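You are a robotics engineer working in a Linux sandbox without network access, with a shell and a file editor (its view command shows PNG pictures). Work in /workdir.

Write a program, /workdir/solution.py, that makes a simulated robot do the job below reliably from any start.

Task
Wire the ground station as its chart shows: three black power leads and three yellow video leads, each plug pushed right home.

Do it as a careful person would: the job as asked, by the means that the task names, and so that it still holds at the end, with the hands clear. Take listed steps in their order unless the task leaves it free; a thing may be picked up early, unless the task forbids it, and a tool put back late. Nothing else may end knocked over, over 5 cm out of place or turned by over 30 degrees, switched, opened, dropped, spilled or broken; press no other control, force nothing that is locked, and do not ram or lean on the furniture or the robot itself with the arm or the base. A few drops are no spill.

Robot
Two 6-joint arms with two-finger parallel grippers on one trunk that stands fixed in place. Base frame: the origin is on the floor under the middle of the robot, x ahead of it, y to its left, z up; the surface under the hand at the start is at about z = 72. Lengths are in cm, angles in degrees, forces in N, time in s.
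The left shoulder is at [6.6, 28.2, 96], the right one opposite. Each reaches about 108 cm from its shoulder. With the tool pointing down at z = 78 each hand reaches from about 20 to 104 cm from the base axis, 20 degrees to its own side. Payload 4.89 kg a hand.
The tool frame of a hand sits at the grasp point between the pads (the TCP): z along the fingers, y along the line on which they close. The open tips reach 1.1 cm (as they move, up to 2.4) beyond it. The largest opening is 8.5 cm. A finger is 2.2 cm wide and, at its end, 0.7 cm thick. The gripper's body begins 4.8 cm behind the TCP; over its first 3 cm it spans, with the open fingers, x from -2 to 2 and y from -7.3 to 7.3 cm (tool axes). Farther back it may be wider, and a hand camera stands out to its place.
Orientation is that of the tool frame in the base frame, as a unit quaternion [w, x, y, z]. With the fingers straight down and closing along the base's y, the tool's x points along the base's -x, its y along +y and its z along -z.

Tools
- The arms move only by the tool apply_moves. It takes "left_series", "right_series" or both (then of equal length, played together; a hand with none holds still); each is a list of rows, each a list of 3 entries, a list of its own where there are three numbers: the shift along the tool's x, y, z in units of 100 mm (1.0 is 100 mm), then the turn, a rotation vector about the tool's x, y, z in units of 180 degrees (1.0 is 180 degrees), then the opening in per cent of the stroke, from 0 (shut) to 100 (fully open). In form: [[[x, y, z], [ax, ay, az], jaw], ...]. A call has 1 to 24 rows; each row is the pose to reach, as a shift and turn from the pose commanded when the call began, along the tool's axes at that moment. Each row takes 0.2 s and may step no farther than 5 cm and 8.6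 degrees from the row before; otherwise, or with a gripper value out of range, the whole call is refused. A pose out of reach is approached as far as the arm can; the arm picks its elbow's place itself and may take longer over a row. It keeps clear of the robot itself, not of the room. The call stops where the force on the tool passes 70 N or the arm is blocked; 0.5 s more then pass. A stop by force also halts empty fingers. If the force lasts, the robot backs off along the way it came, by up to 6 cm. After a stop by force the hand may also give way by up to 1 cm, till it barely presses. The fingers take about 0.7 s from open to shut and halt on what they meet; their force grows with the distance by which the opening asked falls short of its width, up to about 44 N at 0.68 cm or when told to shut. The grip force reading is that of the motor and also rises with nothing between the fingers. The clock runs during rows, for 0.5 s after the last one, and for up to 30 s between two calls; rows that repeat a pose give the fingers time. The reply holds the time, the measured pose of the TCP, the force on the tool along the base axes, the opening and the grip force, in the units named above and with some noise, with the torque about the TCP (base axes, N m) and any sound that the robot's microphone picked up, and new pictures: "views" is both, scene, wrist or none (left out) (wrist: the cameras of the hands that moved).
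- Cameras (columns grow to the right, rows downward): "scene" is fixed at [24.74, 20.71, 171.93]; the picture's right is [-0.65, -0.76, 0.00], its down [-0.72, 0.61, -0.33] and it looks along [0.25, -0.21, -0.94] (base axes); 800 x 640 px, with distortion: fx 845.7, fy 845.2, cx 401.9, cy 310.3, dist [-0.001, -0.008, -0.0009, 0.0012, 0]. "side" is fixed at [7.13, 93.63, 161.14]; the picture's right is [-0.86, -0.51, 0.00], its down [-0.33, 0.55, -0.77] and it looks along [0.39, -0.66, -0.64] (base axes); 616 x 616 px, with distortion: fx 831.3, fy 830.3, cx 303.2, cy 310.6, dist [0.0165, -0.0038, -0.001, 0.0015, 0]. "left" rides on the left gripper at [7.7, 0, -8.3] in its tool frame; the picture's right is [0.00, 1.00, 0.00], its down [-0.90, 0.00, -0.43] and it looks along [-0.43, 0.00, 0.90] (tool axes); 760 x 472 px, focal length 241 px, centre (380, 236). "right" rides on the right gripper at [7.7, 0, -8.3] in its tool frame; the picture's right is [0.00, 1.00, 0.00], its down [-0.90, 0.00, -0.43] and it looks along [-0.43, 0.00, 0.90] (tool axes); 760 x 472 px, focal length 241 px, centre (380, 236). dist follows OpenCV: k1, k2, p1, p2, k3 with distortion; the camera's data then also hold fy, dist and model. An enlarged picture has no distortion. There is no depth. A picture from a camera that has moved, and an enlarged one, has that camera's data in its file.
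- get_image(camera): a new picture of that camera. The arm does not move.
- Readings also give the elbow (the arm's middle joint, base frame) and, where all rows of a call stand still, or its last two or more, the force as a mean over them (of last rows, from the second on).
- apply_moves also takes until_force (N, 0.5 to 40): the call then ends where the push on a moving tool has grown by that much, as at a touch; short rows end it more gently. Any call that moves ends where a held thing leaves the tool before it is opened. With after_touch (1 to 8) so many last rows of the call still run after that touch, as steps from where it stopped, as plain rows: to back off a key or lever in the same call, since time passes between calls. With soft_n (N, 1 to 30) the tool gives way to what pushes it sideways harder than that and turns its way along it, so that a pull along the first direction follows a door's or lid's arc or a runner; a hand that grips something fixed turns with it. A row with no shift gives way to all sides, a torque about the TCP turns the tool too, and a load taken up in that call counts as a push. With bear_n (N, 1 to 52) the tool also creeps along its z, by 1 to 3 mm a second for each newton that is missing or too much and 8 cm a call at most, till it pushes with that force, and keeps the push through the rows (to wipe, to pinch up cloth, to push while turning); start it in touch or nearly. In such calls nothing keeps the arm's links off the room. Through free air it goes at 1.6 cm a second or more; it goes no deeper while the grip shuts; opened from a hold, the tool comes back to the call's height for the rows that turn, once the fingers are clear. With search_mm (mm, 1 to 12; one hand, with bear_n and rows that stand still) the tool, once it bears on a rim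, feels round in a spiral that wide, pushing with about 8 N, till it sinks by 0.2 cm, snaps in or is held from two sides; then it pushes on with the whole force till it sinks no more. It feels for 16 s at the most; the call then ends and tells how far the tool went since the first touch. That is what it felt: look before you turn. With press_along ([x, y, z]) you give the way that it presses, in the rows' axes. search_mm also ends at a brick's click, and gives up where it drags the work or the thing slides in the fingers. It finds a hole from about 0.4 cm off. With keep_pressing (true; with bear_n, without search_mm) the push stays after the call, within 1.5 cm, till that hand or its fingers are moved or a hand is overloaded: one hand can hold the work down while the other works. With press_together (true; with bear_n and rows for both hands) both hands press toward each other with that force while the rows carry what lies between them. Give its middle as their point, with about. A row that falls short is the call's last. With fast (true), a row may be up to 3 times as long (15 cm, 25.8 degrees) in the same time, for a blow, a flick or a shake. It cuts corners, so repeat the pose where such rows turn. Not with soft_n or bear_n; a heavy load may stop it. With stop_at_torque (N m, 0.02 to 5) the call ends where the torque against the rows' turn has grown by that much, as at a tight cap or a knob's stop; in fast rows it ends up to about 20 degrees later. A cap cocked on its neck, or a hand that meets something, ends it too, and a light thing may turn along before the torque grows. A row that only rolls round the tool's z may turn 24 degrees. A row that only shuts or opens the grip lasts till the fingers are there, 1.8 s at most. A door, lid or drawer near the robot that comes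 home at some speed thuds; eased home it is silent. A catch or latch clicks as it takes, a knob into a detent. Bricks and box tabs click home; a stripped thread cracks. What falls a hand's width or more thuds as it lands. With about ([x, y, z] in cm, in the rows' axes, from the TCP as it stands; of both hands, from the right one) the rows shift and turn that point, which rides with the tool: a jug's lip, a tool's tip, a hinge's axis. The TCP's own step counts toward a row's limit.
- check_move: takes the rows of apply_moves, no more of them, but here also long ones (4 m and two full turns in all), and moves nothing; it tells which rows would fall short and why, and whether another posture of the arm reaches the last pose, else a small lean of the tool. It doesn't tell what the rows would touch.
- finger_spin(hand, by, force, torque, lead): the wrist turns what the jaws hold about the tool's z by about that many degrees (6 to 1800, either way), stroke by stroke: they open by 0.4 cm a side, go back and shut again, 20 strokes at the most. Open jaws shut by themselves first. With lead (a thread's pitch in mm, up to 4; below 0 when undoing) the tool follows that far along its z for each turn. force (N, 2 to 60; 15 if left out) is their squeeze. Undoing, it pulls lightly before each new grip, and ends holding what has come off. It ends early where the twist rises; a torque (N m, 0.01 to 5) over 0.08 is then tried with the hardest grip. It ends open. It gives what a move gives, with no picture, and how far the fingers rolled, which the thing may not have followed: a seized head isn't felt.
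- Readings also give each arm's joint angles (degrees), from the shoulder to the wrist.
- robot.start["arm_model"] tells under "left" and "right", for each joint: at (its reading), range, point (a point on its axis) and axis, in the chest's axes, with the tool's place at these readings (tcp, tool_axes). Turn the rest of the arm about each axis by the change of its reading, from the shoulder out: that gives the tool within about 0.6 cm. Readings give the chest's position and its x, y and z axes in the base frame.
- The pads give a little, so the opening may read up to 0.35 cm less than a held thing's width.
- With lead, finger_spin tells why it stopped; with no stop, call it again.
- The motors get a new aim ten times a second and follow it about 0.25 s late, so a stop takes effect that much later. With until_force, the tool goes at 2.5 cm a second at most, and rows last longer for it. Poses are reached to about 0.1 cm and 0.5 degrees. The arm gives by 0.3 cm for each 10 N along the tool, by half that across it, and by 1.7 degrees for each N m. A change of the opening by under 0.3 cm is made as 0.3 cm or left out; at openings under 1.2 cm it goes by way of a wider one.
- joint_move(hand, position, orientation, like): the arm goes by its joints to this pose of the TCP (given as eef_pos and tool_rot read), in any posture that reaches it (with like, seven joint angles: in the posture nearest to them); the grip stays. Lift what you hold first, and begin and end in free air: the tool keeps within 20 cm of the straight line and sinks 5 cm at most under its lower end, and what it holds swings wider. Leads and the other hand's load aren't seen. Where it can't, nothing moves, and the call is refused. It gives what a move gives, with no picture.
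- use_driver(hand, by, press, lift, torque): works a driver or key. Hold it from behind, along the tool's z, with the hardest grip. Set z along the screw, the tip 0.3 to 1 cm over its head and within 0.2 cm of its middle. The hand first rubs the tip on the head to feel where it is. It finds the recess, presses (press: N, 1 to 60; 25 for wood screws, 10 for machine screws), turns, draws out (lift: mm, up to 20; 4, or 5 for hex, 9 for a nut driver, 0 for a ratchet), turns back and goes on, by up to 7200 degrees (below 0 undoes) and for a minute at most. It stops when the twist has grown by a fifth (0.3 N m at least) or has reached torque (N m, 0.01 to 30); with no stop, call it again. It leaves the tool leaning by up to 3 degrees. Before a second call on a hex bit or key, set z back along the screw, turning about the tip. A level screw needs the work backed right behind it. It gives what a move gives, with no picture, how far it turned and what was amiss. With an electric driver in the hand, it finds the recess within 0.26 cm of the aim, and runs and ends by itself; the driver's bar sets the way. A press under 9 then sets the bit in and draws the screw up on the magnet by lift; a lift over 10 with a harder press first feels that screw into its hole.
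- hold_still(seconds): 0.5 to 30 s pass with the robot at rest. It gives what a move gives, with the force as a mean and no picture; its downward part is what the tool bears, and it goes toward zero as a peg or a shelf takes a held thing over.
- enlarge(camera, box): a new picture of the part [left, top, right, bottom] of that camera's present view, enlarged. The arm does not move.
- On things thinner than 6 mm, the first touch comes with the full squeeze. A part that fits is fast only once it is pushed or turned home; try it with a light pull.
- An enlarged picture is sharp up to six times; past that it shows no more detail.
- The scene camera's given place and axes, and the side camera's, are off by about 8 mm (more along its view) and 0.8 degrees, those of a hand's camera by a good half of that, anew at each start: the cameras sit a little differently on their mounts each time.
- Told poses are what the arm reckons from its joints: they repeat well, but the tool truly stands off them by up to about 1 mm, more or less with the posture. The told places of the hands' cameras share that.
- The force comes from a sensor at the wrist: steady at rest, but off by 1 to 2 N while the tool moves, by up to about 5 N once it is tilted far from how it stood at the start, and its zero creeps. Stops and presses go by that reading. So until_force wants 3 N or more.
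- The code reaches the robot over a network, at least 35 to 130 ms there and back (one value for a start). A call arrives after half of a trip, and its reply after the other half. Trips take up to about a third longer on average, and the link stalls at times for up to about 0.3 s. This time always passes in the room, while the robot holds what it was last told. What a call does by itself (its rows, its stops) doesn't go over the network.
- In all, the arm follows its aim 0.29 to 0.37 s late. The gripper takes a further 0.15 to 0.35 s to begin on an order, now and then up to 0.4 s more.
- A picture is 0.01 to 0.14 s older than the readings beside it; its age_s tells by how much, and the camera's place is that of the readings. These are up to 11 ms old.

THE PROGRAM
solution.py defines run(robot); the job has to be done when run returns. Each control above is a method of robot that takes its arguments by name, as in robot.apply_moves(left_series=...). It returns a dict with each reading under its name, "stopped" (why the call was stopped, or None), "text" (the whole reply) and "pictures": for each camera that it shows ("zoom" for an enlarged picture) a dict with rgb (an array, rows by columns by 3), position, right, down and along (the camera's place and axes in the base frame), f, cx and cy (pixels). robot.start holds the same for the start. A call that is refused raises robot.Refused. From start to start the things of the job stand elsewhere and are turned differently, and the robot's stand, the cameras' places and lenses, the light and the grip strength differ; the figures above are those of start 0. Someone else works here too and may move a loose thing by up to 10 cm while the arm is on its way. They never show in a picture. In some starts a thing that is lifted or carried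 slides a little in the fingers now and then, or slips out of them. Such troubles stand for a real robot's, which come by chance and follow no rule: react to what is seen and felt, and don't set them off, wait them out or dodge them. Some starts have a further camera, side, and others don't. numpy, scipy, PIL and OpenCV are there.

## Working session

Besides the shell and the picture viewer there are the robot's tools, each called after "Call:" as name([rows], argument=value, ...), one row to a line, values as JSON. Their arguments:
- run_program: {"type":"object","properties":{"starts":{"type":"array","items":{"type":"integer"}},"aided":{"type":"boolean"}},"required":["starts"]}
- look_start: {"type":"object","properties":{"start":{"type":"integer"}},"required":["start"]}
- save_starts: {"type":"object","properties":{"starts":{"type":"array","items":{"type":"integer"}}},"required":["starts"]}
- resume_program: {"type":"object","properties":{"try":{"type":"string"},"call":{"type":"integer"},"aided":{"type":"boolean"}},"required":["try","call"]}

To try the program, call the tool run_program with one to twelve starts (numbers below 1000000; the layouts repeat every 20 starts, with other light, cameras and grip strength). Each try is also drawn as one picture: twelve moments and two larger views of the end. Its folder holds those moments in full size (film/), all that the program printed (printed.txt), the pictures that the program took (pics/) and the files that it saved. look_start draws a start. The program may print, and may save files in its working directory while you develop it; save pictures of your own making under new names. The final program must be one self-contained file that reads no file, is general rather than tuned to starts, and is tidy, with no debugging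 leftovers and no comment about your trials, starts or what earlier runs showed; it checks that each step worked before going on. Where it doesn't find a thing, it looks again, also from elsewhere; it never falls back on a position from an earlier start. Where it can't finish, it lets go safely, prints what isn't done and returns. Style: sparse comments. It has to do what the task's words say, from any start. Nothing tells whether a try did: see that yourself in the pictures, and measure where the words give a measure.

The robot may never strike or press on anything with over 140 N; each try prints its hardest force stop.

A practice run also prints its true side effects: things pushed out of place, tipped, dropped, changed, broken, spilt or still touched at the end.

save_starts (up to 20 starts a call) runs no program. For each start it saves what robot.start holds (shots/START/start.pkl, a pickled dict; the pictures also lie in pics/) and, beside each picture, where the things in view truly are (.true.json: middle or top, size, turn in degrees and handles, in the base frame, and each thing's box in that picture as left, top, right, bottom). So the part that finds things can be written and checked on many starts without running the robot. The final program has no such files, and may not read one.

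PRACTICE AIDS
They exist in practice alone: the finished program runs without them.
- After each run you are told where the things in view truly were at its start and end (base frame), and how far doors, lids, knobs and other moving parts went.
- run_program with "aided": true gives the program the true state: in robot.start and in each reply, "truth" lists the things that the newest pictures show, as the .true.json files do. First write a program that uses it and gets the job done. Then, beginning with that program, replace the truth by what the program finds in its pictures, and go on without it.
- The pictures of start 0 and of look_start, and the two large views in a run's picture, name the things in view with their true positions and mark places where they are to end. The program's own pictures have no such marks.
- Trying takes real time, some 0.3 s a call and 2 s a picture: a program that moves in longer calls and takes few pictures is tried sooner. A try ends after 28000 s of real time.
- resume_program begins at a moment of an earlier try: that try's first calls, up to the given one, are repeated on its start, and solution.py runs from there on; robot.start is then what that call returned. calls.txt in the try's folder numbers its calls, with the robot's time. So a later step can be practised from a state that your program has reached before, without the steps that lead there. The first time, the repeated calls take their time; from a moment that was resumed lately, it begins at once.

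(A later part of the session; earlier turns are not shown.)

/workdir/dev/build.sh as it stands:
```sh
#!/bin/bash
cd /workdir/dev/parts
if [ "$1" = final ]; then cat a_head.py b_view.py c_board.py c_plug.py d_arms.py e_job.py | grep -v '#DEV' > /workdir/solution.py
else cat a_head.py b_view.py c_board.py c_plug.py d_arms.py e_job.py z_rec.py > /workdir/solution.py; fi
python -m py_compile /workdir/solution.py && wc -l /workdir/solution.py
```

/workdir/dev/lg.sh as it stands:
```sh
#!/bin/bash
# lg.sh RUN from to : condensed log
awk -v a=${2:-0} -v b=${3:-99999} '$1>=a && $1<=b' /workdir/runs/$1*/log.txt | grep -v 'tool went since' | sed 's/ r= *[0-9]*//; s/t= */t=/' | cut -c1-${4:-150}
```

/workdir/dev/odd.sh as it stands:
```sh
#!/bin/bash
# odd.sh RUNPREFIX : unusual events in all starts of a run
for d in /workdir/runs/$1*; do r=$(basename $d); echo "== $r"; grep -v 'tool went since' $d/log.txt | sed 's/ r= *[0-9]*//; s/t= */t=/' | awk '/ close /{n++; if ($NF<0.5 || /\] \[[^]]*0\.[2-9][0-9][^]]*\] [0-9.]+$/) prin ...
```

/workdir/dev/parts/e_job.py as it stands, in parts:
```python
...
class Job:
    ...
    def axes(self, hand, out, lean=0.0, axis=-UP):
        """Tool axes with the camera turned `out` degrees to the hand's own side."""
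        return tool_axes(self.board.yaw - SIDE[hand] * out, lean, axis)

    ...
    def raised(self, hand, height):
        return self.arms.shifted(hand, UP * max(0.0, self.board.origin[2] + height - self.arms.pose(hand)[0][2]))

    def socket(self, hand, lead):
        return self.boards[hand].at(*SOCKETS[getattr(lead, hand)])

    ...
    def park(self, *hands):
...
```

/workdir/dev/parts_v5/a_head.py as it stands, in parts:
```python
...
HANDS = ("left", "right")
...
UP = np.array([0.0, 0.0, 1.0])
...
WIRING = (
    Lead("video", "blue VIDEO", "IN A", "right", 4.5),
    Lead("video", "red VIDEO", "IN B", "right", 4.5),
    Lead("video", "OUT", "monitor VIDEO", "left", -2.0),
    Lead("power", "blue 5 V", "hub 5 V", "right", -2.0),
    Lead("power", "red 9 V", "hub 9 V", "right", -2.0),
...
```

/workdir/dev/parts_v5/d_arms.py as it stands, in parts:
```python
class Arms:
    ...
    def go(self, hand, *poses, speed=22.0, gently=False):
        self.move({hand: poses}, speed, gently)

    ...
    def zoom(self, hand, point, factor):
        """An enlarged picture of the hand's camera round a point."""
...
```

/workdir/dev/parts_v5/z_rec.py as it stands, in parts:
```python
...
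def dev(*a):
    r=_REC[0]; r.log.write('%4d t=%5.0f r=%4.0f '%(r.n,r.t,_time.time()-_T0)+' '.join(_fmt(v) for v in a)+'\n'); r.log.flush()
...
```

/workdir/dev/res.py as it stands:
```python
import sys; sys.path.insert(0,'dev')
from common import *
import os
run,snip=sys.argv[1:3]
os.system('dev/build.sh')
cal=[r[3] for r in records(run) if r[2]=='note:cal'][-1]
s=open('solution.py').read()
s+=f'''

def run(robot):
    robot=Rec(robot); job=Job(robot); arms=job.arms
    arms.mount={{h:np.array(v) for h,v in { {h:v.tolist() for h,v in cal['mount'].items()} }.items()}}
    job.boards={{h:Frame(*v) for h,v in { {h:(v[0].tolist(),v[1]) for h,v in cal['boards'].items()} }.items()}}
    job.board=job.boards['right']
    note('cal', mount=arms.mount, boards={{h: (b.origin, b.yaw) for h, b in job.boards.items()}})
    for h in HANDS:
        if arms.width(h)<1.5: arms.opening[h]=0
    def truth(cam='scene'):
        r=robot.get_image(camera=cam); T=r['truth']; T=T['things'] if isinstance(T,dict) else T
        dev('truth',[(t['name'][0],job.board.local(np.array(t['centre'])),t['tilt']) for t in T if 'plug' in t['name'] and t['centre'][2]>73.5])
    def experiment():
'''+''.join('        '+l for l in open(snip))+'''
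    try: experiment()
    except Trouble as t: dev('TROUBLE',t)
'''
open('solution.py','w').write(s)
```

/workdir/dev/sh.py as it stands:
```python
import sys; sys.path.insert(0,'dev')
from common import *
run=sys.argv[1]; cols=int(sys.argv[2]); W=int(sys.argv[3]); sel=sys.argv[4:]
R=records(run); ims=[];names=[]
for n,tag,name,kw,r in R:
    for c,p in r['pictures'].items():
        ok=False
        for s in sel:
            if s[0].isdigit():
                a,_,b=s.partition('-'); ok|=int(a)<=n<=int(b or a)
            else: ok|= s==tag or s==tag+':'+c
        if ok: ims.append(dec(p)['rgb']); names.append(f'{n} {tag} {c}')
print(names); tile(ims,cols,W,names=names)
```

Call:
run_program(starts=[111,117,100,115,106,110,102,105,107,119,113,118])

```text
start 111: the program ran to its end; ended at 1155 s after 522 calls; force stops 0; side effects: none; picture: runs/025_start111/film.png
truly, at the start (base frame, cm): power lead middle [32.7, 21.5, 72.3]; power plug middle [30.4, 11.4, 72.6], turned -90.0 degrees; power plug middle [33.8, 11.2, 72.6], turned -96.0 degrees; power lead middle [40.0, 13.9, 72.4]; power plug middle [35.3, 4.6, 72.6], turned 168.0 degrees; power plug middle [38.5, 3.7, 72.6], turned 156.0 degrees; power lead middle [43.1, 12.9, 72.3]; power plug middle [44.3, 2.6, 72.6], turned 11.0 degrees; power plug middle [47.4, 3.4, 72.6], turned 12.0 degrees; video lead middle [28.2, -22.0, 72.2]; video plug middle [31.7, -12.0, 72.6], turned 152.0 degrees; video plug middle [34.7, -13.6, 72.6], turned 149.0 degrees; video lead middle [35.2, -14.9, 72.3]; video plug middle [34.1, -4.3, 72.6], turned -98.0 degrees; video plug middle [37.5, -4.5, 72.6], turned -95.0 degrees; video lead middle [49.7, -23.5, 72.2]
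truly, at the end (base frame, cm): power lead middle [54.4, -12.6, 86.1]; power plug middle [55.8, -20.0, 76.8], turned 99.0 degrees; power plug middle [55.4, -5.3, 76.8], turned -81.0 degrees; power lead middle [59.5, 9.3, 82.4]; power plug middle [55.4, -0.5, 76.8], turned -122.0 degrees; power plug middle [55.6, 20.5, 76.8], turned 55.0 degrees; power lead middle [51.5, 7.8, 84.9]; power plug middle [55.4, 4.3, 76.8], turned 79.0 degrees; power plug middle [55.6, 12.5, 76.8], turned -71.0 degrees; video lead middle [58.4, -8.8, 86.6]; video plug middle [61.7, -5.3, 76.6], turned 65.0 degrees; video plug middle [55.8, -14.0, 76.6], turned -80.0 degrees; video lead middle [57.9, 9.7, 83.1]; video plug middle [60.6, 20.5, 76.6], turned 73.0 degrees; video plug middle [61.7, -0.5, 76.6], turned -106.0 degrees; video lead middle [56.9, 6.2, 79.6]

start 117: the program ran to its end; ended at 1210 s after 545 calls; force stops 0; side effects: none; picture: runs/025_start117/film.png
truly, at the start (base frame, cm): power lead middle [41.3, 35.8, 72.3]; power plug middle [41.8, 25.4, 72.6], turned -75.0 degrees; power plug middle [45.1, 26.1, 72.6], turned -81.0 degrees; power lead middle [47.5, 35.2, 72.3]; power plug middle [49.3, 24.9, 72.6], turned -81.0 degrees; power plug middle [52.5, 26.1, 72.6], turned -73.0 degrees; power lead middle [58.6, 27.3, 72.2]; power plug middle [55.0, 17.7, 72.6], turned -52.0 degrees; power plug middle [58.3, 16.8, 72.6], turned -69.0 degrees; video lead middle [47.5, 2.8, 72.3]; video plug middle [42.7, 12.2, 72.6], turned -11.0 degrees; video plug middle [46.0, 13.3, 72.6], turned 0.0 degrees; video lead middle [54.8, -3.5, 72.3]; video plug middle [47.7, 4.3, 72.6], turned 133.0 degrees; video plug middle [50.6, 6.2, 72.6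], turned -6.0 degrees; video lead middle [59.0, -4.5, 72.7]
truly, at the end (base frame, cm): power lead middle [62.1, 20.0, 81.8]; power plug middle [65.4, 9.5, 76.8], turned 74.0 degrees; power plug middle [65.6, 30.5, 76.8], turned -59.0 degrees; power lead middle [61.2, -2.5, 82.9]; power plug middle [65.8, -10.0, 76.8], turned 94.0 degrees; power plug middle [65.4, 4.7, 76.8], turned -70.0 degrees; power lead middle [64.2, 17.4, 86.4]; power plug middle [65.5, 14.3, 76.8], turned 92.0 degrees; power plug middle [65.6, 22.5, 76.8], turned -58.0 degrees; video lead middle [73.7, 18.3, 86.3]; video plug middle [70.6, 22.5, 76.6], turned 68.0 degrees; video plug middle [71.7, 14.3, 76.6], turned -82.0 degrees; video lead middle [67.0, 2.3, 85.9]; video plug middle [71.7, 4.7, 76.6], turned 72.0 degrees; video plug middle [65.8, -4.0, 76.6], turned -100.0 degrees; video lead middle [66.8, 20.1, 79.2]
advance: the fingers did not close on one plug

start 100: the program ran to its end; ended at 1153 s after 511 calls; force stops 0; side effects: none; picture: runs/025_start100/film.png
truly, at the start (base frame, cm): power lead middle [39.0, 26.1, 72.3]; power plug middle [36.0, 16.2, 72.6], turned -159.0 degrees; power plug middle [39.1, 15.6, 72.6], turned -118.0 degrees; power lead middle [43.0, 12.2, 72.3]; power plug middle [43.3, 1.8, 72.6], turned -128.0 degrees; power plug middle [46.7, 2.5, 72.6], turned -30.0 degrees; power lead middle [54.3, 15.9, 72.2]; power plug middle [51.5, 6.2, 72.6], turned -103.0 degrees; power plug middle [54.8, 5.3, 72.6], turned -38.0 degrees; video lead middle [37.5, -11.2, 72.3]; video plug middle [35.3, -0.8, 72.6], turned -31.0 degrees; video plug middle [38.7, -0.6, 72.6], turned -143.0 degrees; video lead middle [43.7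, -15.7, 72.3]; video plug middle [43.4, -5.1, 72.6], turned -42.0 degrees; video plug middle [46.8, -5.5, 72.6], turned -154.0 degrees; video lead middle [53.3, -12.7, 72.2]
truly, at the end (base frame, cm): power lead middle [63.4, 10.4, 84.0]; power plug middle [60.4, -0.5, 76.8], turned 152.0 degrees; power plug middle [60.6, 20.5, 76.8], turned -125.0 degrees; power lead middle [56.0, -12.6, 82.3]; power plug middle [60.8, -20.0, 76.8], turned 88.0 degrees; power plug middle [60.4, -5.3, 76.8], turned -71.0 degrees; power lead middle [58.2, 7.2, 85.9]; power plug middle [60.4, 4.3, 76.8], turned 91.0 degrees; power plug middle [60.6, 12.5, 76.8], turned -56.0 degrees; video lead middle [62.0, -8.0, 86.1]; video plug middle [66.7, -5.3, 76.6], turned 73.0 degrees; video plug middle [60.8, -14.0, 76.6], turned -90.0 degrees; video lead middle [70.2, 9.7, 79.9]; video plug middle [66.7, -0.5, 76.6], turned -110.0 degrees; video plug middle [65.6, 20.5, 76.6], turned 50.0 degrees; video lead middle [61.2, 7.0, 80.0]

start 115: the program ran to its end; ended at 1238 s after 553 calls; force stops 0; side effects: none; picture: runs/025_start115/film.png
truly, at the start (base frame, cm): power lead middle [39.5, 15.2, 72.3]; power plug middle [41.0, 4.8, 72.6], turned 7.0 degrees; power plug middle [42.3, 5.6, 72.6], turned -61.0 degrees; power lead middle [54.3, 24.4, 72.3]; power plug middle [49.9, 15.0, 72.6], turned -131.0 degrees; power plug middle [53.2, 14.0, 72.6], turned -91.0 degrees; power lead middle [47.6, 11.1, 72.3]; power plug middle [50.5, 1.2, 72.6], turned -145.0 degrees; power plug middle [53.6, 2.5, 72.6], turned -27.0 degrees; video lead middle [38.2, -18.4, 72.2]; video plug middle [41.2, -8.2, 72.6], turned 154.0 degrees; video plug middle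 [44.2, -9.7, 72.6], turned 155.0 degrees; video lead middle [50.6, -17.1, 72.3]; video plug middle [48.8, -6.6, 72.6], turned -34.0 degrees; video plug middle [52.2, -6.6, 72.6], turned -146.0 degrees; video lead middle [58.7, -23.3, 72.3]
truly, at the end (base frame, cm): power lead middle [61.1, -12.5, 80.1]; power plug middle [65.8, -20.0, 76.8], turned 80.0 degrees; power plug middle [65.4, -5.3, 76.8], turned -62.0 degrees; power lead middle [63.8, 9.9, 84.7]; power plug middle [65.4, -0.5, 76.8], turned 108.0 degrees; power plug middle [65.6, 20.5, 76.8], turned -80.0 degrees; power lead middle [71.4, 9.5, 81.0]; power plug middle [65.6, 12.5, 76.8], turned -59.0 degrees; power plug middle [65.5, 4.3, 76.9], turned 128.0 degrees; video lead middle [73.6, -12.6, 82.6]; video plug middle [65.8, -14.0, 76.6], turned -123.0 degrees; video plug middle [71.7, -5.3, 76.6], turned 60.0 degrees; video lead middle [75.1, 9.7, 79.7]; video plug middle [71.7, -0.5, 76.6], turned -104.0 degrees; video plug middle [70.6, 20.5, 76.6], turned 46.0 degrees; video lead middle [66.2, 7.0, 80.2]
advance: the fingers did not close on one plug
advance: the fingers did not close on one plug

start 106: the program ran to its end; ended at 1236 s after 550 calls; force stops 0; side effects: none; picture: runs/025_start106/film.png
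truly, at the start (base frame, cm): power lead middle [40.6, 30.1, 72.3]; power plug middle [36.9, 20.4, 72.6], turned 169.0 degrees; power plug middle [40.2, 19.7, 72.6], turned 170.0 degrees; power lead middle [43.8, 33.5, 72.3]; power plug middle [44.7, 23.1, 72.6], turned 156.0 degrees; power plug middle [48.0, 23.9, 72.6], turned -159.0 degrees; power lead middle [54.5, 30.6, 72.2]; power plug middle [52.1, 20.9, 72.6], turned -113.0 degrees; power plug middle [55.4, 20.0, 72.6], turned -21.0 degrees; video lead middle [45.7, 0.6, 72.4]; video plug middle [44.3, 11.4, 72.6], turned -1.0 degrees; video plug middle [47.7, 10.7, 72.6], turned 0.0 degrees; video lead middle [45.1, -6.6, 72.2]; video plug middle [42.9, 3.6, 72.6], turned -171.0 degrees; video plug middle [45.8, 4.1, 72.6], turned -169.0 degrees; video lead middle [52.7, -13.4, 72.3]
truly, at the end (base frame, cm): power lead middle [60.4, -2.5, 86.3]; power plug middle [60.4, 4.7, 76.8], turned 66.0 degrees; power plug middle [60.8, -10.0, 76.8], turned -92.0 degrees; power lead middle [64.7, 20.4, 81.5]; power plug middle [60.6, 30.5, 76.8], turned -76.0 degrees; power plug middle [60.4, 9.5, 76.8], turned 131.0 degrees; power lead middle [55.3, 17.6, 82.9]; power plug middle [60.3, 14.3, 76.9], turned 20.0 degrees; power plug middle [60.5, 22.4, 76.9], turned -60.0 degrees; video lead middle [61.2, 17.5, 78.9]; video plug middle [65.6, 22.5, 76.6], turned 87.0 degrees; video plug middle [66.7, 14.3, 76.6], turned -109.0 degrees; video lead middle [68.4, -2.6, 82.5]; video plug middle [60.8, -4.0, 76.6], turned -108.0 degrees; video plug middle [66.7, 4.7, 76.6], turned 50.0 degrees; video lead middle [62.4, 19.7, 79.8]
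advance: the lead was held back

start 110: the program ran to its end; ended at 1201 s after 515 calls; force stops 0; side effects: none; picture: runs/025_start110/film.png
truly, at the start (base frame, cm): power lead middle [42.1, 21.5, 72.3]; power plug middle [41.3, 11.1, 72.6], turned -82.0 degrees; power plug middle [44.7, 11.4, 72.6], turned -88.0 degrees; power lead middle [52.6, 24.9, 72.3]; power plug middle [49.2, 15.0, 72.6], turned 180.0 degrees; power plug middle [52.6, 14.5, 72.6], turned -22.0 degrees; power lead middle [56.2, 13.4, 72.2]; power plug middle [57.0, 2.9, 72.6], turned -142.0 degrees; power plug middle [60.1, 4.2, 72.6], turned -41.0 degrees; video lead middle [52.4, -6.5, 72.6]; video plug middle [47.7, 2.8, 72.6], turned -47.0 degrees; video plug middle [50.9, 3.9, 72.6], turned -134.0 degrees; video lead middle [45.2, -14.7, 72.3]; video plug middle [47.5, -4.3, 72.6], turned -101.0 degrees; video plug middle [50.7, -5.6, 72.6], turned -36.0 degrees; video lead middle [58.3, -17.3, 72.2]
truly, at the end (base frame, cm): power lead middle [70.9, -12.1, 82.3]; power plug middle [65.4, -5.3, 76.8], turned -73.0 degrees; power plug middle [65.8, -20.0, 76.8], turned 131.0 degrees; power lead middle [62.2, 10.0, 82.5]; power plug middle [65.4, -0.5, 76.8], turned 80.0 degrees; power plug middle [65.6, 20.5, 76.8], turned -60.0 degrees; power lead middle [65.6, 7.8, 86.8]; power plug middle [65.4, 4.3, 76.8], turned 100.0 degrees; power plug middle [65.6, 12.5, 76.8], turned -93.0 degrees; video lead middle [76.4, 7.4, 78.8]; video plug middle [71.7, 4.3, 76.6], turned -92.0 degrees; video plug middle [70.6, 12.5, 76.6], turned 35.0 degrees; video lead middle [64.9, -6.7, 79.0]; video plug middle [71.7, -5.3, 76.6], turned 105.0 degrees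; video plug middle [65.8, -14.0, 76.6], turned -118.0 degrees; video lead middle [75.2, 9.7, 79.9]

start 102: the program ran to its end; ended at 1148 s after 514 calls; force stops 0; side effects: none; picture: runs/025_start102/film.png
truly, at the start (base frame, cm): power lead middle [49.7, 15.6, 72.4]; power plug middle [46.0, 6.0, 72.6], turned -13.0 degrees; power plug middle [49.1, 5.2, 72.6], turned -9.0 degrees; power lead middle [53.2, 12.7, 72.3]; power plug middle [52.9, 2.3, 72.6], turned -67.0 degrees; power plug middle [56.3, 2.8, 72.6], turned -98.0 degrees; power lead middle [64.0, 22.4, 72.2]; power plug middle [60.4, 12.8, 72.6], turned -52.0 degrees; power plug middle [63.7, 11.9, 72.6], turned -56.0 degrees; video lead middle [48.1, -16.8, 72.3]; video plug middle [45.1, -6.6, 72.6], turned -27.0 degrees; video plug middle [48.5, -6.2, 72.6], turned -139.0 degrees; video lead middle [54.0, -24.2, 72.3]; video plug middle [53.9, -13.6, 72.6], turned -43.0 degrees; video plug middle [57.2, -14.1, 72.6], turned -155.0 degrees; video lead middle [64.5, -8.8, 72.2]
truly, at the end (base frame, cm): power lead middle [70.8, -12.6, 86.3]; power plug middle [70.8, -20.0, 76.8], turned 92.0 degrees; power plug middle [70.4, -5.3, 76.8], turned -77.0 degrees; power lead middle [76.1, 9.4, 80.8]; power plug middle [70.6, 12.5, 76.8], turned -73.0 degrees; power plug middle [70.4, 4.3, 76.8], turned 130.0 degrees; power lead middle [74.7, 10.4, 81.5]; power plug middle [70.6, 20.5, 76.8], turned -73.0 degrees; power plug middle [70.4, -0.5, 76.8], turned 137.0 degrees; video lead middle [71.0, 7.4, 78.3]; video plug middle [75.6, 12.5, 76.6], turned 82.0 degrees; video plug middle [76.7, 4.3, 76.6], turned -100.0 degrees; video lead middle [73.1, 9.4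, 80.2]; video plug middle [75.6, 20.5, 76.6], turned 83.0 degrees; video plug middle [76.7, -0.5, 76.6], turned -113.0 degrees; video lead middle [70.4, -6.7, 80.1]

start 105: the program ran to its end; ended at 1191 s after 531 calls; force stops 0; side effects: none; picture: runs/025_start105/film.png
truly, at the start (base frame, cm): power lead middle [50.7, 19.5, 72.3]; power plug middle [46.0, 9.8, 72.6], turned -20.0 degrees; power plug middle [49.5, 9.5, 72.6], turned -31.0 degrees; power lead middle [56.0, 26.1, 72.3]; power plug middle [53.0, 16.3, 72.7], turned 57.0 degrees; power plug middle [56.2, 15.7, 72.6], turned -29.0 degrees; power lead middle [60.0, 16.8, 72.2]; power plug middle [60.5, 6.2, 72.6], turned -121.0 degrees; power plug middle [63.6, 7.4, 72.6], turned 0.0 degrees; video lead middle [50.0, -14.7, 72.3]; video plug middle [45.5, -5.0, 72.6], turned 14.0 degrees; video plug middle [48.8, -4.2, 72.6], turned 16.0 degrees; video lead middle [50.4, -18.6, 72.5]; video plug middle [53.1, -8.0, 72.6], turned -16.0 degrees; video plug middle [57.8, -10.8, 72.6], turned -27.0 degrees; video lead middle [64.0, -17.6, 72.2]
truly, at the end (base frame, cm): power lead middle [70.7, 15.1, 85.5]; power plug middle [70.4, 4.5, 76.8], turned 112.0 degrees; power plug middle [70.6, 25.5, 76.8], turned -113.0 degrees; power lead middle [76.0, -7.0, 82.4]; power plug middle [70.4, -0.3, 76.8], turned -63.0 degrees; power plug middle [70.8, -15.0, 76.8], turned 126.0 degrees; power lead middle [68.8, 12.8, 86.5]; power plug middle [70.4, 9.3, 76.8], turned 80.0 degrees; power plug middle [70.6, 17.5, 76.8], turned -80.0 degrees; video lead middle [81.4, 14.9, 80.5]; video plug middle [75.6, 17.5, 76.6], turned 60.0 degrees; video plug middle [76.7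, 9.3, 76.6], turned -79.0 degrees; video lead middle [79.8, 15.3, 80.9]; video plug middle [75.6, 25.5, 76.6], turned -154.0 degrees; video plug middle [76.7, 4.5, 76.6], turned 134.0 degrees; video lead middle [70.0, -1.9, 81.2]

start 107: the program ran to its end; ended at 1192 s after 513 calls; force stops 0; side effects: none; picture: runs/025_start107/film.png
truly, at the start (base frame, cm): power lead middle [40.1, 10.3, 72.3]; power plug middle [40.9, 0.0, 72.6], turned -73.0 degrees; power plug middle [44.2, 0.8, 72.6], turned -79.0 degrees; power lead middle [48.7, 14.5, 72.3]; power plug middle [47.6, 4.2, 72.6], turned -84.0 degrees; power plug middle [51.0, 4.3, 72.6], turned -90.0 degrees; power lead middle [57.7, 9.3, 72.3]; power plug middle [56.8, -1.1, 72.6], turned -82.0 degrees; power plug middle [60.2, -0.8, 72.6], turned -88.0 degrees; video lead middle [40.9, -29.9, 72.3]; video plug middle [39.7, -19.3, 72.6], turned -37.0 degrees; video plug middle [43.1, -19.5, 72.6], turned -149.0 degrees; video lead middle [50.6, -20.1, 72.3]; video plug middle [47.9, -9.9, 72.6], turned -28.0 degrees; video plug middle [51.3, -9.5, 72.6], turned -140.0 degrees; video lead middle [57.9, -20.2, 72.3]
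truly, at the end (base frame, cm): power lead middle [68.7, 5.2, 84.1]; power plug middle [65.6, 15.5, 76.8], turned -74.0 degrees; power plug middle [65.4, -5.5, 76.8], turned 131.0 degrees; power lead middle [60.9, -17.6, 81.4]; power plug middle [65.8, -25.0, 76.8], turned 84.0 degrees; power plug middle [65.4, -10.3, 76.8], turned -64.0 degrees; power lead middle [70.3, 3.0, 84.8]; power plug middle [65.4, -0.7, 76.8], turned 93.0 degrees; power plug middle [65.6, 7.5, 76.8], turned -71.0 degrees; video lead middle [73.7, 3.4, 86.3]; video plug middle [70.6, 7.5, 76.6], turned 70.0 degrees; video plug middle [71.7, -0.7, 76.6], turned -93.0 degrees; video lead middle [75.1, 4.7, 79.8]; video plug middle [71.7, -5.5, 76.6], turned -106.0 degrees; video plug middle [70.6, 15.5, 76.6], turned 50.0 degrees; video lead middle [65.0, -11.6, 79.1]

start 119: the program ran to its end; ended at 1195 s after 518 calls; force stops 0; side effects: none; picture: runs/025_start119/film.png
truly, at the start (base frame, cm): power lead middle [44.3, 14.5, 72.2]; power plug middle [45.3, 4.2, 72.6], turned 5.0 degrees; power plug middle [48.6, 5.1, 72.6], turned -5.0 degrees; power lead middle [51.6, 21.4, 72.3]; power plug middle [52.9, 11.1, 72.6], turned -99.0 degrees; power plug middle [56.2, 12.1, 72.6], turned 8.0 degrees; power lead middle [58.2, 12.1, 72.2]; power plug middle [56.8, 1.6, 72.6], turned -149.0 degrees; power plug middle [60.0, 2.8, 72.6], turned -19.0 degrees; video lead middle [44.7, -20.0, 72.3]; video plug middle [45.2, -9.4, 72.6], turned -60.0 degrees; video plug middle [48.5, -10.1, 72.6], turned -159.0 degrees; video lead middle [55.5, -19.0, 72.3]; video plug middle [52.9, -8.7, 72.6], turned -68.0 degrees; video plug middle [56.3, -8.4, 72.6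], turned -101.0 degrees; video lead middle [61.5, -16.0, 72.3]
truly, at the end (base frame, cm): power lead middle [70.0, -12.6, 86.3]; power plug middle [70.8, -20.0, 76.8], turned 110.0 degrees; power plug middle [70.4, -5.3, 76.8], turned -84.0 degrees; power lead middle [67.2, 10.0, 82.7]; power plug middle [70.4, -0.5, 76.8], turned 84.0 degrees; power plug middle [70.6, 20.5, 76.8], turned -67.0 degrees; power lead middle [76.3, 8.0, 83.1]; power plug middle [70.6, 12.5, 76.8], turned -18.0 degrees; power plug middle [70.4, 4.3, 76.8], turned 56.0 degrees; video lead middle [74.4, 7.9, 86.5]; video plug middle [75.6, 12.5, 76.6], turned 69.0 degrees; video plug middle [76.7, 4.3, 76.6], turned -87.0 degrees; video lead middle [73.1, 10.0, 79.4]; video plug middle [75.6, 20.5, 76.6], turned 107.0 degrees; video plug middle [76.7, -0.5, 76.6], turned -124.0 degrees; video lead middle [70.0, -6.6, 79.1]

start 113: the program ran to its end; ended at 1146 s after 513 calls; force stops 0; side effects: none; picture: runs/025_start113/film.png
truly, at the start (base frame, cm): power lead middle [52.6, 34.8, 72.3]; power plug middle [47.8, 25.6, 72.6], turned -87.0 degrees; power plug middle [51.1, 24.5, 72.6], turned -96.0 degrees; power lead middle [46.8, 22.7, 72.6]; power plug middle [48.7, 12.5, 72.6], turned 15.0 degrees; power plug middle [51.8, 13.8, 72.6], turned 19.0 degrees; power lead middle [58.9, 21.8, 72.3]; power plug middle [60.8, 11.6, 72.6], turned -67.0 degrees; power plug middle [64.0, 12.8, 72.6], turned -72.0 degrees; video lead middle [48.0, -8.2, 72.3]; video plug middle [45.2, 2.0, 72.6], turned -28.0 degrees; video plug middle [48.6, 2.4, 72.6], turned -140.0 degrees; video lead middle [54.5, -5.3, 72.3]; video plug middle [53.5, 5.3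, 72.6], turned -38.0 degrees; video plug middle [56.9, 5.0, 72.6], turned -150.0 degrees; video lead middle [63.5, -5.3, 72.3]
truly, at the end (base frame, cm): power lead middle [70.6, -2.6, 86.4]; power plug middle [70.8, -10.0, 76.8], turned 110.0 degrees; power plug middle [70.4, 4.7, 76.8], turned -93.0 degrees; power lead middle [75.1, 20.1, 81.3]; power plug middle [70.6, 30.5, 76.8], turned -53.0 degrees; power plug middle [70.4, 9.5, 76.8], turned 131.0 degrees; power lead middle [68.6, 17.6, 86.3]; power plug middle [70.4, 14.3, 76.8], turned 90.0 degrees; power plug middle [70.6, 22.5, 76.8], turned -72.0 degrees; video lead middle [71.2, 17.3, 79.5]; video plug middle [75.6, 22.5, 76.6], turned 75.0 degrees; video plug middle [76.7, 14.3, 76.6], turned -92.0 degrees; video lead middle [72.2, 19.7, 80.1]; video plug middle [75.6, 30.5, 76.6], turned 105.0 degrees; video plug middle [76.7, 9.5, 76.6], turned -118.0 degrees; video lead middle [70.1, 3.4, 79.1]

start 118: the program ran to its end; ended at 1172 s after 525 calls; force stops 0; side effects: none; picture: runs/025_start118/film.png
truly, at the start (base frame, cm): power lead middle [36.9, 24.4, 72.3]; power plug middle [35.4, 14.1, 72.6], turned -86.0 degrees; power plug middle [38.8, 14.2, 72.6], turned -91.0 degrees; power lead middle [42.4, 17.2, 72.3]; power plug middle [41.0, 6.8, 72.6], turned -85.0 degrees; power plug middle [44.4, 6.9, 72.6], turned -91.0 degrees; power lead middle [54.2, 27.1, 72.2]; power plug middle [51.1, 17.4, 72.6], turned -74.0 degrees; power plug middle [54.3, 16.6, 72.6], turned -42.0 degrees; video lead middle [47.4, 1.4, 72.2]; video plug middle [49.0, 8.2, 72.6], turned 12.0 degrees; video plug middle [52.1, 9.4, 72.6], turned -150.0 degrees; video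 lead middle [44.1, -14.4, 72.3]; video plug middle [42.0, -4.0, 72.6], turned -161.0 degrees; video plug middle [45.4, -3.8, 72.6], turned -98.0 degrees; video lead middle [54.0, -14.8, 72.2]
truly, at the end (base frame, cm): power lead middle [63.0, 15.4, 84.3]; power plug middle [60.4, 4.5, 76.8], turned 143.0 degrees; power plug middle [60.6, 25.5, 76.8], turned -115.0 degrees; power lead middle [59.7, -7.6, 86.2]; power plug middle [60.9, -15.0, 76.8], turned 98.0 degrees; power plug middle [60.4, -0.3, 76.8], turned -76.0 degrees; power lead middle [58.7, 12.3, 86.2]; power plug middle [60.4, 9.3, 76.8], turned 89.0 degrees; power plug middle [60.6, 17.5, 76.8], turned -60.0 degrees; video lead middle [63.7, 12.6, 79.1]; video plug middle [65.6, 17.5, 76.6], turned 160.0 degrees; video plug middle [66.7, 9.3, 76.6], turned -177.0 degrees; video lead middle [59.9, -1.7, 78.9]; video plug middle [66.7, -0.3, 76.6], turned 103.0 degrees; video plug middle [60.8, -9.0, 76.6], turned -120.0 degrees; video lead middle [63.8, 14.7, 79.9]
```

```bash
cd /workdir; dev/odd.sh 025 150
```

```text
== 025_start100
 323 t=720 socket hub 5 V None
 499 t=1125 grasp right [1.04 0.02 1.12] 0.56 1.25
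close 12 hanging 12
== 025_start102
 484 t=1074 socket hub 12 V None
close 12 hanging 12
== 025_start105
  89 t=194 pushed [0.17 0.15 0.35] False
 497 t=1110 socket hub 12 V None
 506 t=1128 doubt 0.32
 518 t=1162 grasp right [0.03 -0.08 0.03] 0.57 1.24
close 12 hanging 12
== 025_start106
 334 t=736 socket hub 5 V None
 360 t=796    [rise] stopped in row 13 (left hand): the force on the tool changed by as much as was asked; the commanded pose now l
 380 t=853    [pick] stopped in row 10 (right hand): the force on the tool changed by as much as was asked; the commanded pose now 
 385 t=868 TROUBLE advance the lead was held back
close 12 hanging 13
== 025_start107
close 12 hanging 12
== 025_start110
 502 t=1170 grasp right [0.13 -0.02 0.14] 0.47 1.24
close 12 hanging 12
== 025_start111
 330 t=720 socket hub 5 V None
close 12 hanging 12
== 025_start113
close 12 hanging 12
== 025_start115
 323 t=721 socket hub 5 V None
 443 t=999    [pinch] stopped in row 6 (right hand): the force on the tool changed by as much as was asked; the commanded pose now l
 462 t=1037    [pinch] stopped in row 6 (right hand): the force on the tool changed by as much as was asked; the commanded pose now l
close 14 hanging 12
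== 025_start117
 211 t=474    [pinch] stopped in row 6 (left hand): the force on the tool changed by as much as was asked; the commanded pose now li
 370 t=815 socket blue 5 V None
close 13 hanging 12
== 025_start118
 105 t=235 socket blue VIDEO None
 512 t=1143 grasp right [0.06 -0.17 0.06] 0.47 1.24
close 12 hanging 13
== 025_start119
  75 t=170 grasp left [-0.02 -0.07 -0.02] 0.54 1.24
close 12 hanging 13
```

```bash
cd /workdir; for d in runs/025*; do echo $(basename $d) $(grep ' gap ' $d/log.txt | awk '{print $NF}') snaps $(grep -c 'heard.*snap' $d/log.txt) pops $(grep -c 'pop' $d/log.txt); done; dev/lg.sh 025_start106 325 400 190; ls runs/025_start106 runs/025_start106/film
```

```text
025_start100 -0.02 -0.06 -0.06 -0.06 -0.08 -0.04 -0.10 0.02 -0.06 -0.04 -0.04 -0.10 snaps 12 pops 0
025_start102 -0.04 -0.08 -0.04 -0.10 -0.08 0.00 -0.08 -0.02 -0.06 -0.04 -0.04 -0.04 snaps 12 pops 0
025_start105 0.02 -0.06 0.02 -0.04 -0.08 -0.04 -0.06 -0.06 0.02 -0.02 -0.02 -0.02 snaps 12 pops 0
025_start106 0.04 -0.06 -0.02 -0.10 -0.12 -0.04 0.00 -0.04 0.02 -0.06 -0.06 -0.04 snaps 12 pops 0
025_start107 -0.04 -0.12 0.00 -0.10 -0.12 -0.02 -0.06 -0.08 -0.08 -0.08 -0.08 -0.06 snaps 12 pops 0
025_start110 -0.04 -0.10 -0.02 -0.08 -0.06 -0.08 -0.06 -0.06 -0.08 -0.06 -0.02 -0.06 snaps 12 pops 0
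025_start111 -0.06 -0.08 -0.02 -0.04 -0.08 -0.06 -0.04 -0.06 -0.02 -0.08 -0.04 -0.12 snaps 12 pops 0
025_start113 -0.06 -0.08 0.00 -0.08 -0.06 -0.02 -0.08 -0.06 -0.08 -0.02 -0.06 -0.06 snaps 12 pops 0
025_start115 -0.06 -0.02 0.00 -0.04 -0.06 -0.02 0.00 0.04 -0.06 -0.02 0.04 -0.02 snaps 12 pops 0
025_start117 -0.02 -0.04 0.00 -0.08 -0.06 -0.04 0.02 -0.04 0.00 -0.06 -0.02 -0.06 snaps 12 pops 0
025_start118 -0.06 -0.02 0.00 -0.04 -0.06 0.00 -0.08 -0.02 -0.06 0.06 -0.02 -0.02 snaps 12 pops 0
025_start119 -0.08 -0.10 -0.06 -0.08 -0.08 -0.04 0.02 -0.06 -0.08 -0.06 -0.04 -0.08 snaps 12 pops 0
 325 t=717 close slant 29.70 toward -6.30 [0.90] [0.04 -0.02 0.00] 0.93
 328 t=720 grasp right [0.01 0.03 0.02] 0.84 1.25
 334 t=736 grasp right [0.03 -0.05 0.05] 0.96 1.25
 334 t=736 socket hub 5 V None
 338 t=748    [seat] stopped in row 2 (right hand): the force on the tool changed by as much as was asked; the commanded pose now l
 339 t=750    [seat] heard: snap
 340 t=750 pushed [0.12 0.02 -0.10] True
 343 t=754 gap hub 5 V 0.00
 350 t=777 grasp left [-0.06 -0.05 -0.12] 0.96 1.20
 350 t=777 socket blue 5 V [-0.00 0.02 0.00]
 353 t=786    [seat] stopped in row 2 (left hand): the force on the tool changed by as much as was asked; the commanded pose now li
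 354 t=787    [seat] stopped in row 2 (left hand): the force on the tool changed by as much as was asked; the commanded pose now li
 355 t=789    [seat] heard: snap
 356 t=790 pushed [0.06 -0.04 0.06] True
 359 t=793 gap blue 5 V -0.04
 360 t=796    [rise] stopped in row 13 (left hand): the force on the tool changed by as much as was asked; the commanded pose now l
 367 t=817 LEAD power red 9 V hub 9 V
 370 t=827 table ((1.00, 1.12, [-15.69 13.52]), (1.00, 1.11, [-12.43 14.29]), (1.00, 1.10, [-23.41 10.79]), (1.00, 1.10, [-20.11 10.13]))
 373 t=837 table ((1.00, 1.18, [-15.68 13.62]), (1.00, 1.10, [-12.43 14.42]), (1.00, 0.97, [-20.09 10.22]))
 377 t=843 pinched right [-15.68 13.62 -2.80] 1.25
 380 t=853    [pick] stopped in row 10 (right hand): the force on the tool changed by as much as was asked; the commanded pose now 
 385 t=868 TROUBLE advance the lead was held back
 389 t=879 table ((1.55, 1.00, [-11.20 12.60]), (1.00, 1.05, [-20.23 10.28]), (1.00, 0.97, [-23.55 10.85]), (0.75, 1.01, [-15.20 13.00]))
 393 t=891 table ((1.22, 0.84, [-11.15 12.65]))
 397 t=897 pinched right [-11.15 12.65 -2.80] 1.25
runs/025_start106:
calls.txt
film
film.png
log.txt
pics
printed.txt
rec.pkl
solution.py

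runs/025_start106/film:
00_0s.png
01_41s.png
02_103s.png
03_151s.png
04_224s.png
05_315s.png
06_475s.png
07_641s.png
08_789s.png
09_915s.png
10_1112s.png
11_1236s.png
```

View /workdir/runs/025_start106/film.png

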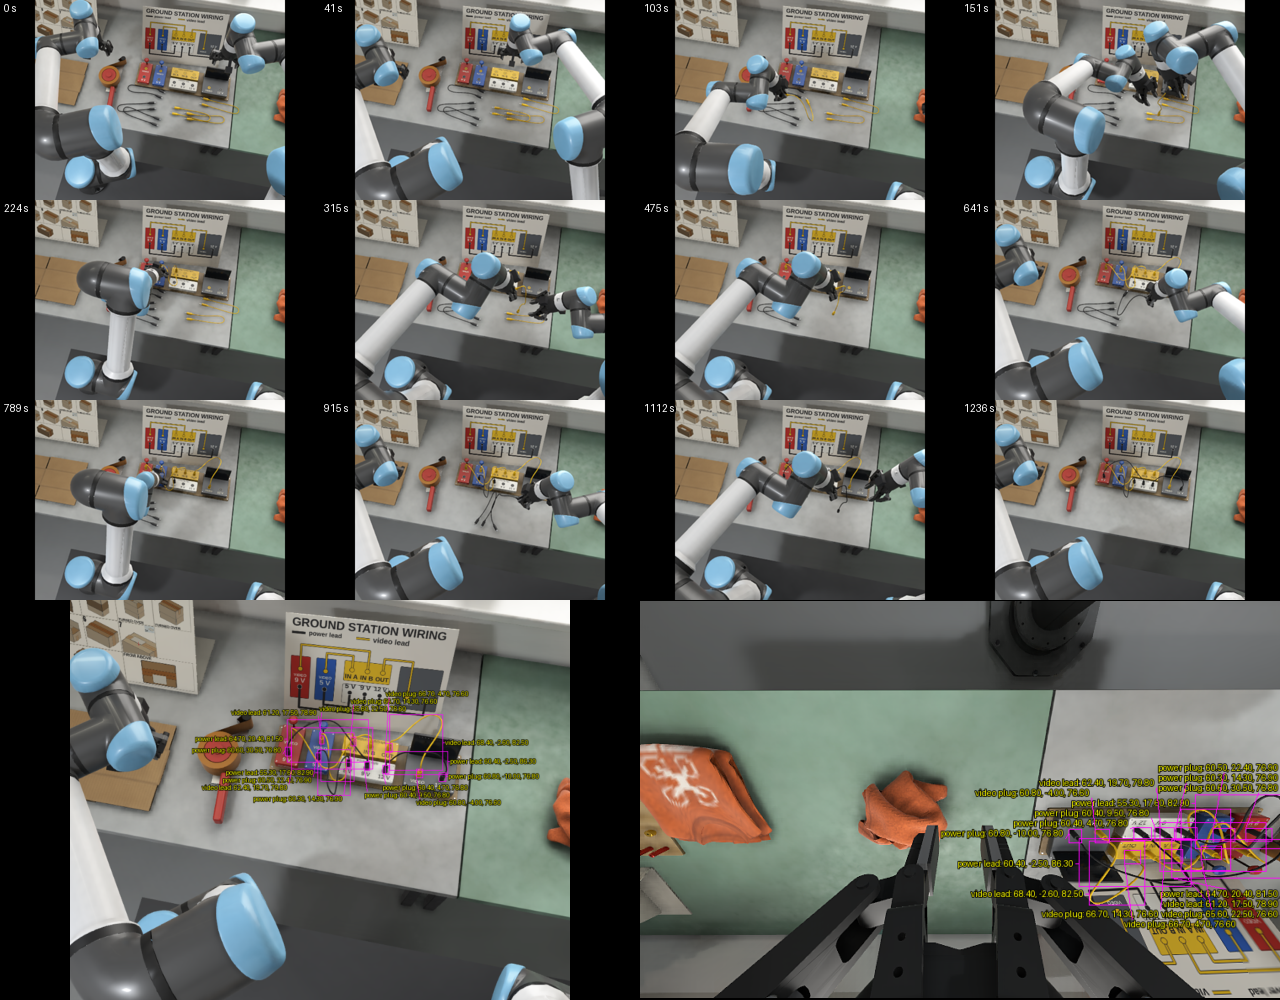

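```bash
cd /workdir; cat > dev/x5.py <<'E'
r=robot.get_image(camera='scene'); T=r['truth']; T=T['things'] if isinstance(T,dict) else T
for t in T:
    if 'plug' in t['name']: dev(t['name'],t['centre'],t['tilt'],t['foot_top_z'])
lead=WIRING[3]
for hand in HANDS:
    s=job.socket(hand,lead)
    for out,lean in ((0,50),(50,50)):
        ax=job.axes(hand,out,lean)
        arms.go(hand,job.raised(hand,22),(s+UP*1-ax@[2.5,0,13],ax))
        arms.zoom(hand,s+UP*1.2,6)
    job.park(hand)
E
python dev/res.py 025_start106 dev/x5.py; tail -2 runs/025_start106/calls.txt | cut -c1-150
```

```text
1300 /workdir/solution.py
549 1236.2 s apply_moves
550 1236.3 s get_image
```

Call:
resume_program(try="025_start106", call=550, aided=true)

```text
start 106: the program ran to its end; ended at 1278 s after 15 calls; force stops 0; side effects: none; picture: runs/026_start106/film.png
truly, at the start (base frame, cm): power lead middle [40.6, 30.1, 72.3]; power plug middle [36.9, 20.4, 72.6], turned 169.0 degrees; power plug middle [40.2, 19.7, 72.6], turned 170.0 degrees; power lead middle [43.8, 33.5, 72.3]; power plug middle [44.7, 23.1, 72.6], turned 156.0 degrees; power plug middle [48.0, 23.9, 72.6], turned -159.0 degrees; power lead middle [54.5, 30.6, 72.2]; power plug middle [52.1, 20.9, 72.6], turned -113.0 degrees; power plug middle [55.4, 20.0, 72.6], turned -21.0 degrees; video lead middle [45.7, 0.6, 72.4]; video plug middle [44.3, 11.4, 72.6], turned -1.0 degrees; video plug middle [47.7, 10.7, 72.6], turned 0.0 degrees; video lead middle [45.1, -6.6, 72.2]; video plug middle [42.9, 3.6, 72.6], turned -171.0 degrees; video plug middle [45.8, 4.1, 72.6], turned -169.0 degrees; video lead middle [52.7, -13.4, 72.3]
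truly, at the end (base frame, cm): power lead middle [60.4, -2.5, 86.3]; power plug middle [60.4, 4.7, 76.8], turned 66.0 degrees; power plug middle [60.8, -10.0, 76.8], turned -92.0 degrees; power lead middle [64.7, 20.4, 81.5]; power plug middle [60.6, 30.5, 76.8], turned -76.0 degrees; power plug middle [60.4, 9.5, 76.8], turned 131.0 degrees; power lead middle [55.3, 17.6, 82.9]; power plug middle [60.3, 14.3, 76.9], turned 20.0 degrees; power plug middle [60.5, 22.4, 76.9], turned -60.0 degrees; video lead middle [61.2, 17.5, 78.9]; video plug middle [65.6, 22.5, 76.6], turned 87.0 degrees; video plug middle [66.7, 14.3, 76.6], turned -109.0 degrees; video lead middle [68.4, -2.6, 82.5]; video plug middle [60.8, -4.0, 76.6], turned -108.0 degrees; video plug middle [66.7, 4.7, 76.6], turned 50.0 degrees; video lead middle [62.4, 19.7, 79.8]
```

```bash
cd /workdir; dev/build.sh; dev/lg.sh 026; python dev/sh.py 026_start106 2 760 2-15
```

```text
1300 /workdir/solution.py
   1 t=0 power plug (60.40, 4.70, 76.80) 0 (74.50, 79.10)
   1 t=0 power plug (60.80, -10.00, 76.80) 1 (74.50, 79.10)
   1 t=0 power plug (60.60, 30.50, 76.80) 0 (74.50, 79.10)
   1 t=0 power plug (60.40, 9.50, 76.80) 1 (74.50, 79.10)
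   1 t=0 power plug (60.30, 14.30, 76.90) 2 (74.60, 79.20)
   1 t=0 power plug (60.50, 22.40, 76.90) 3 (74.60, 79.20)
   1 t=0 video plug (65.60, 22.50, 76.60) 0 (74.10, 79.10)
   1 t=0 video plug (66.70, 14.30, 76.60) 0 (74.10, 79.10)
   1 t=0 video plug (60.80, -4.00, 76.60) 0 (74.10, 79.10)
   1 t=0 video plug (66.70, 4.70, 76.60) 0 (74.10, 79.10)
['4  zoom', '6  zoom', '11  zoom', '13  zoom']
```

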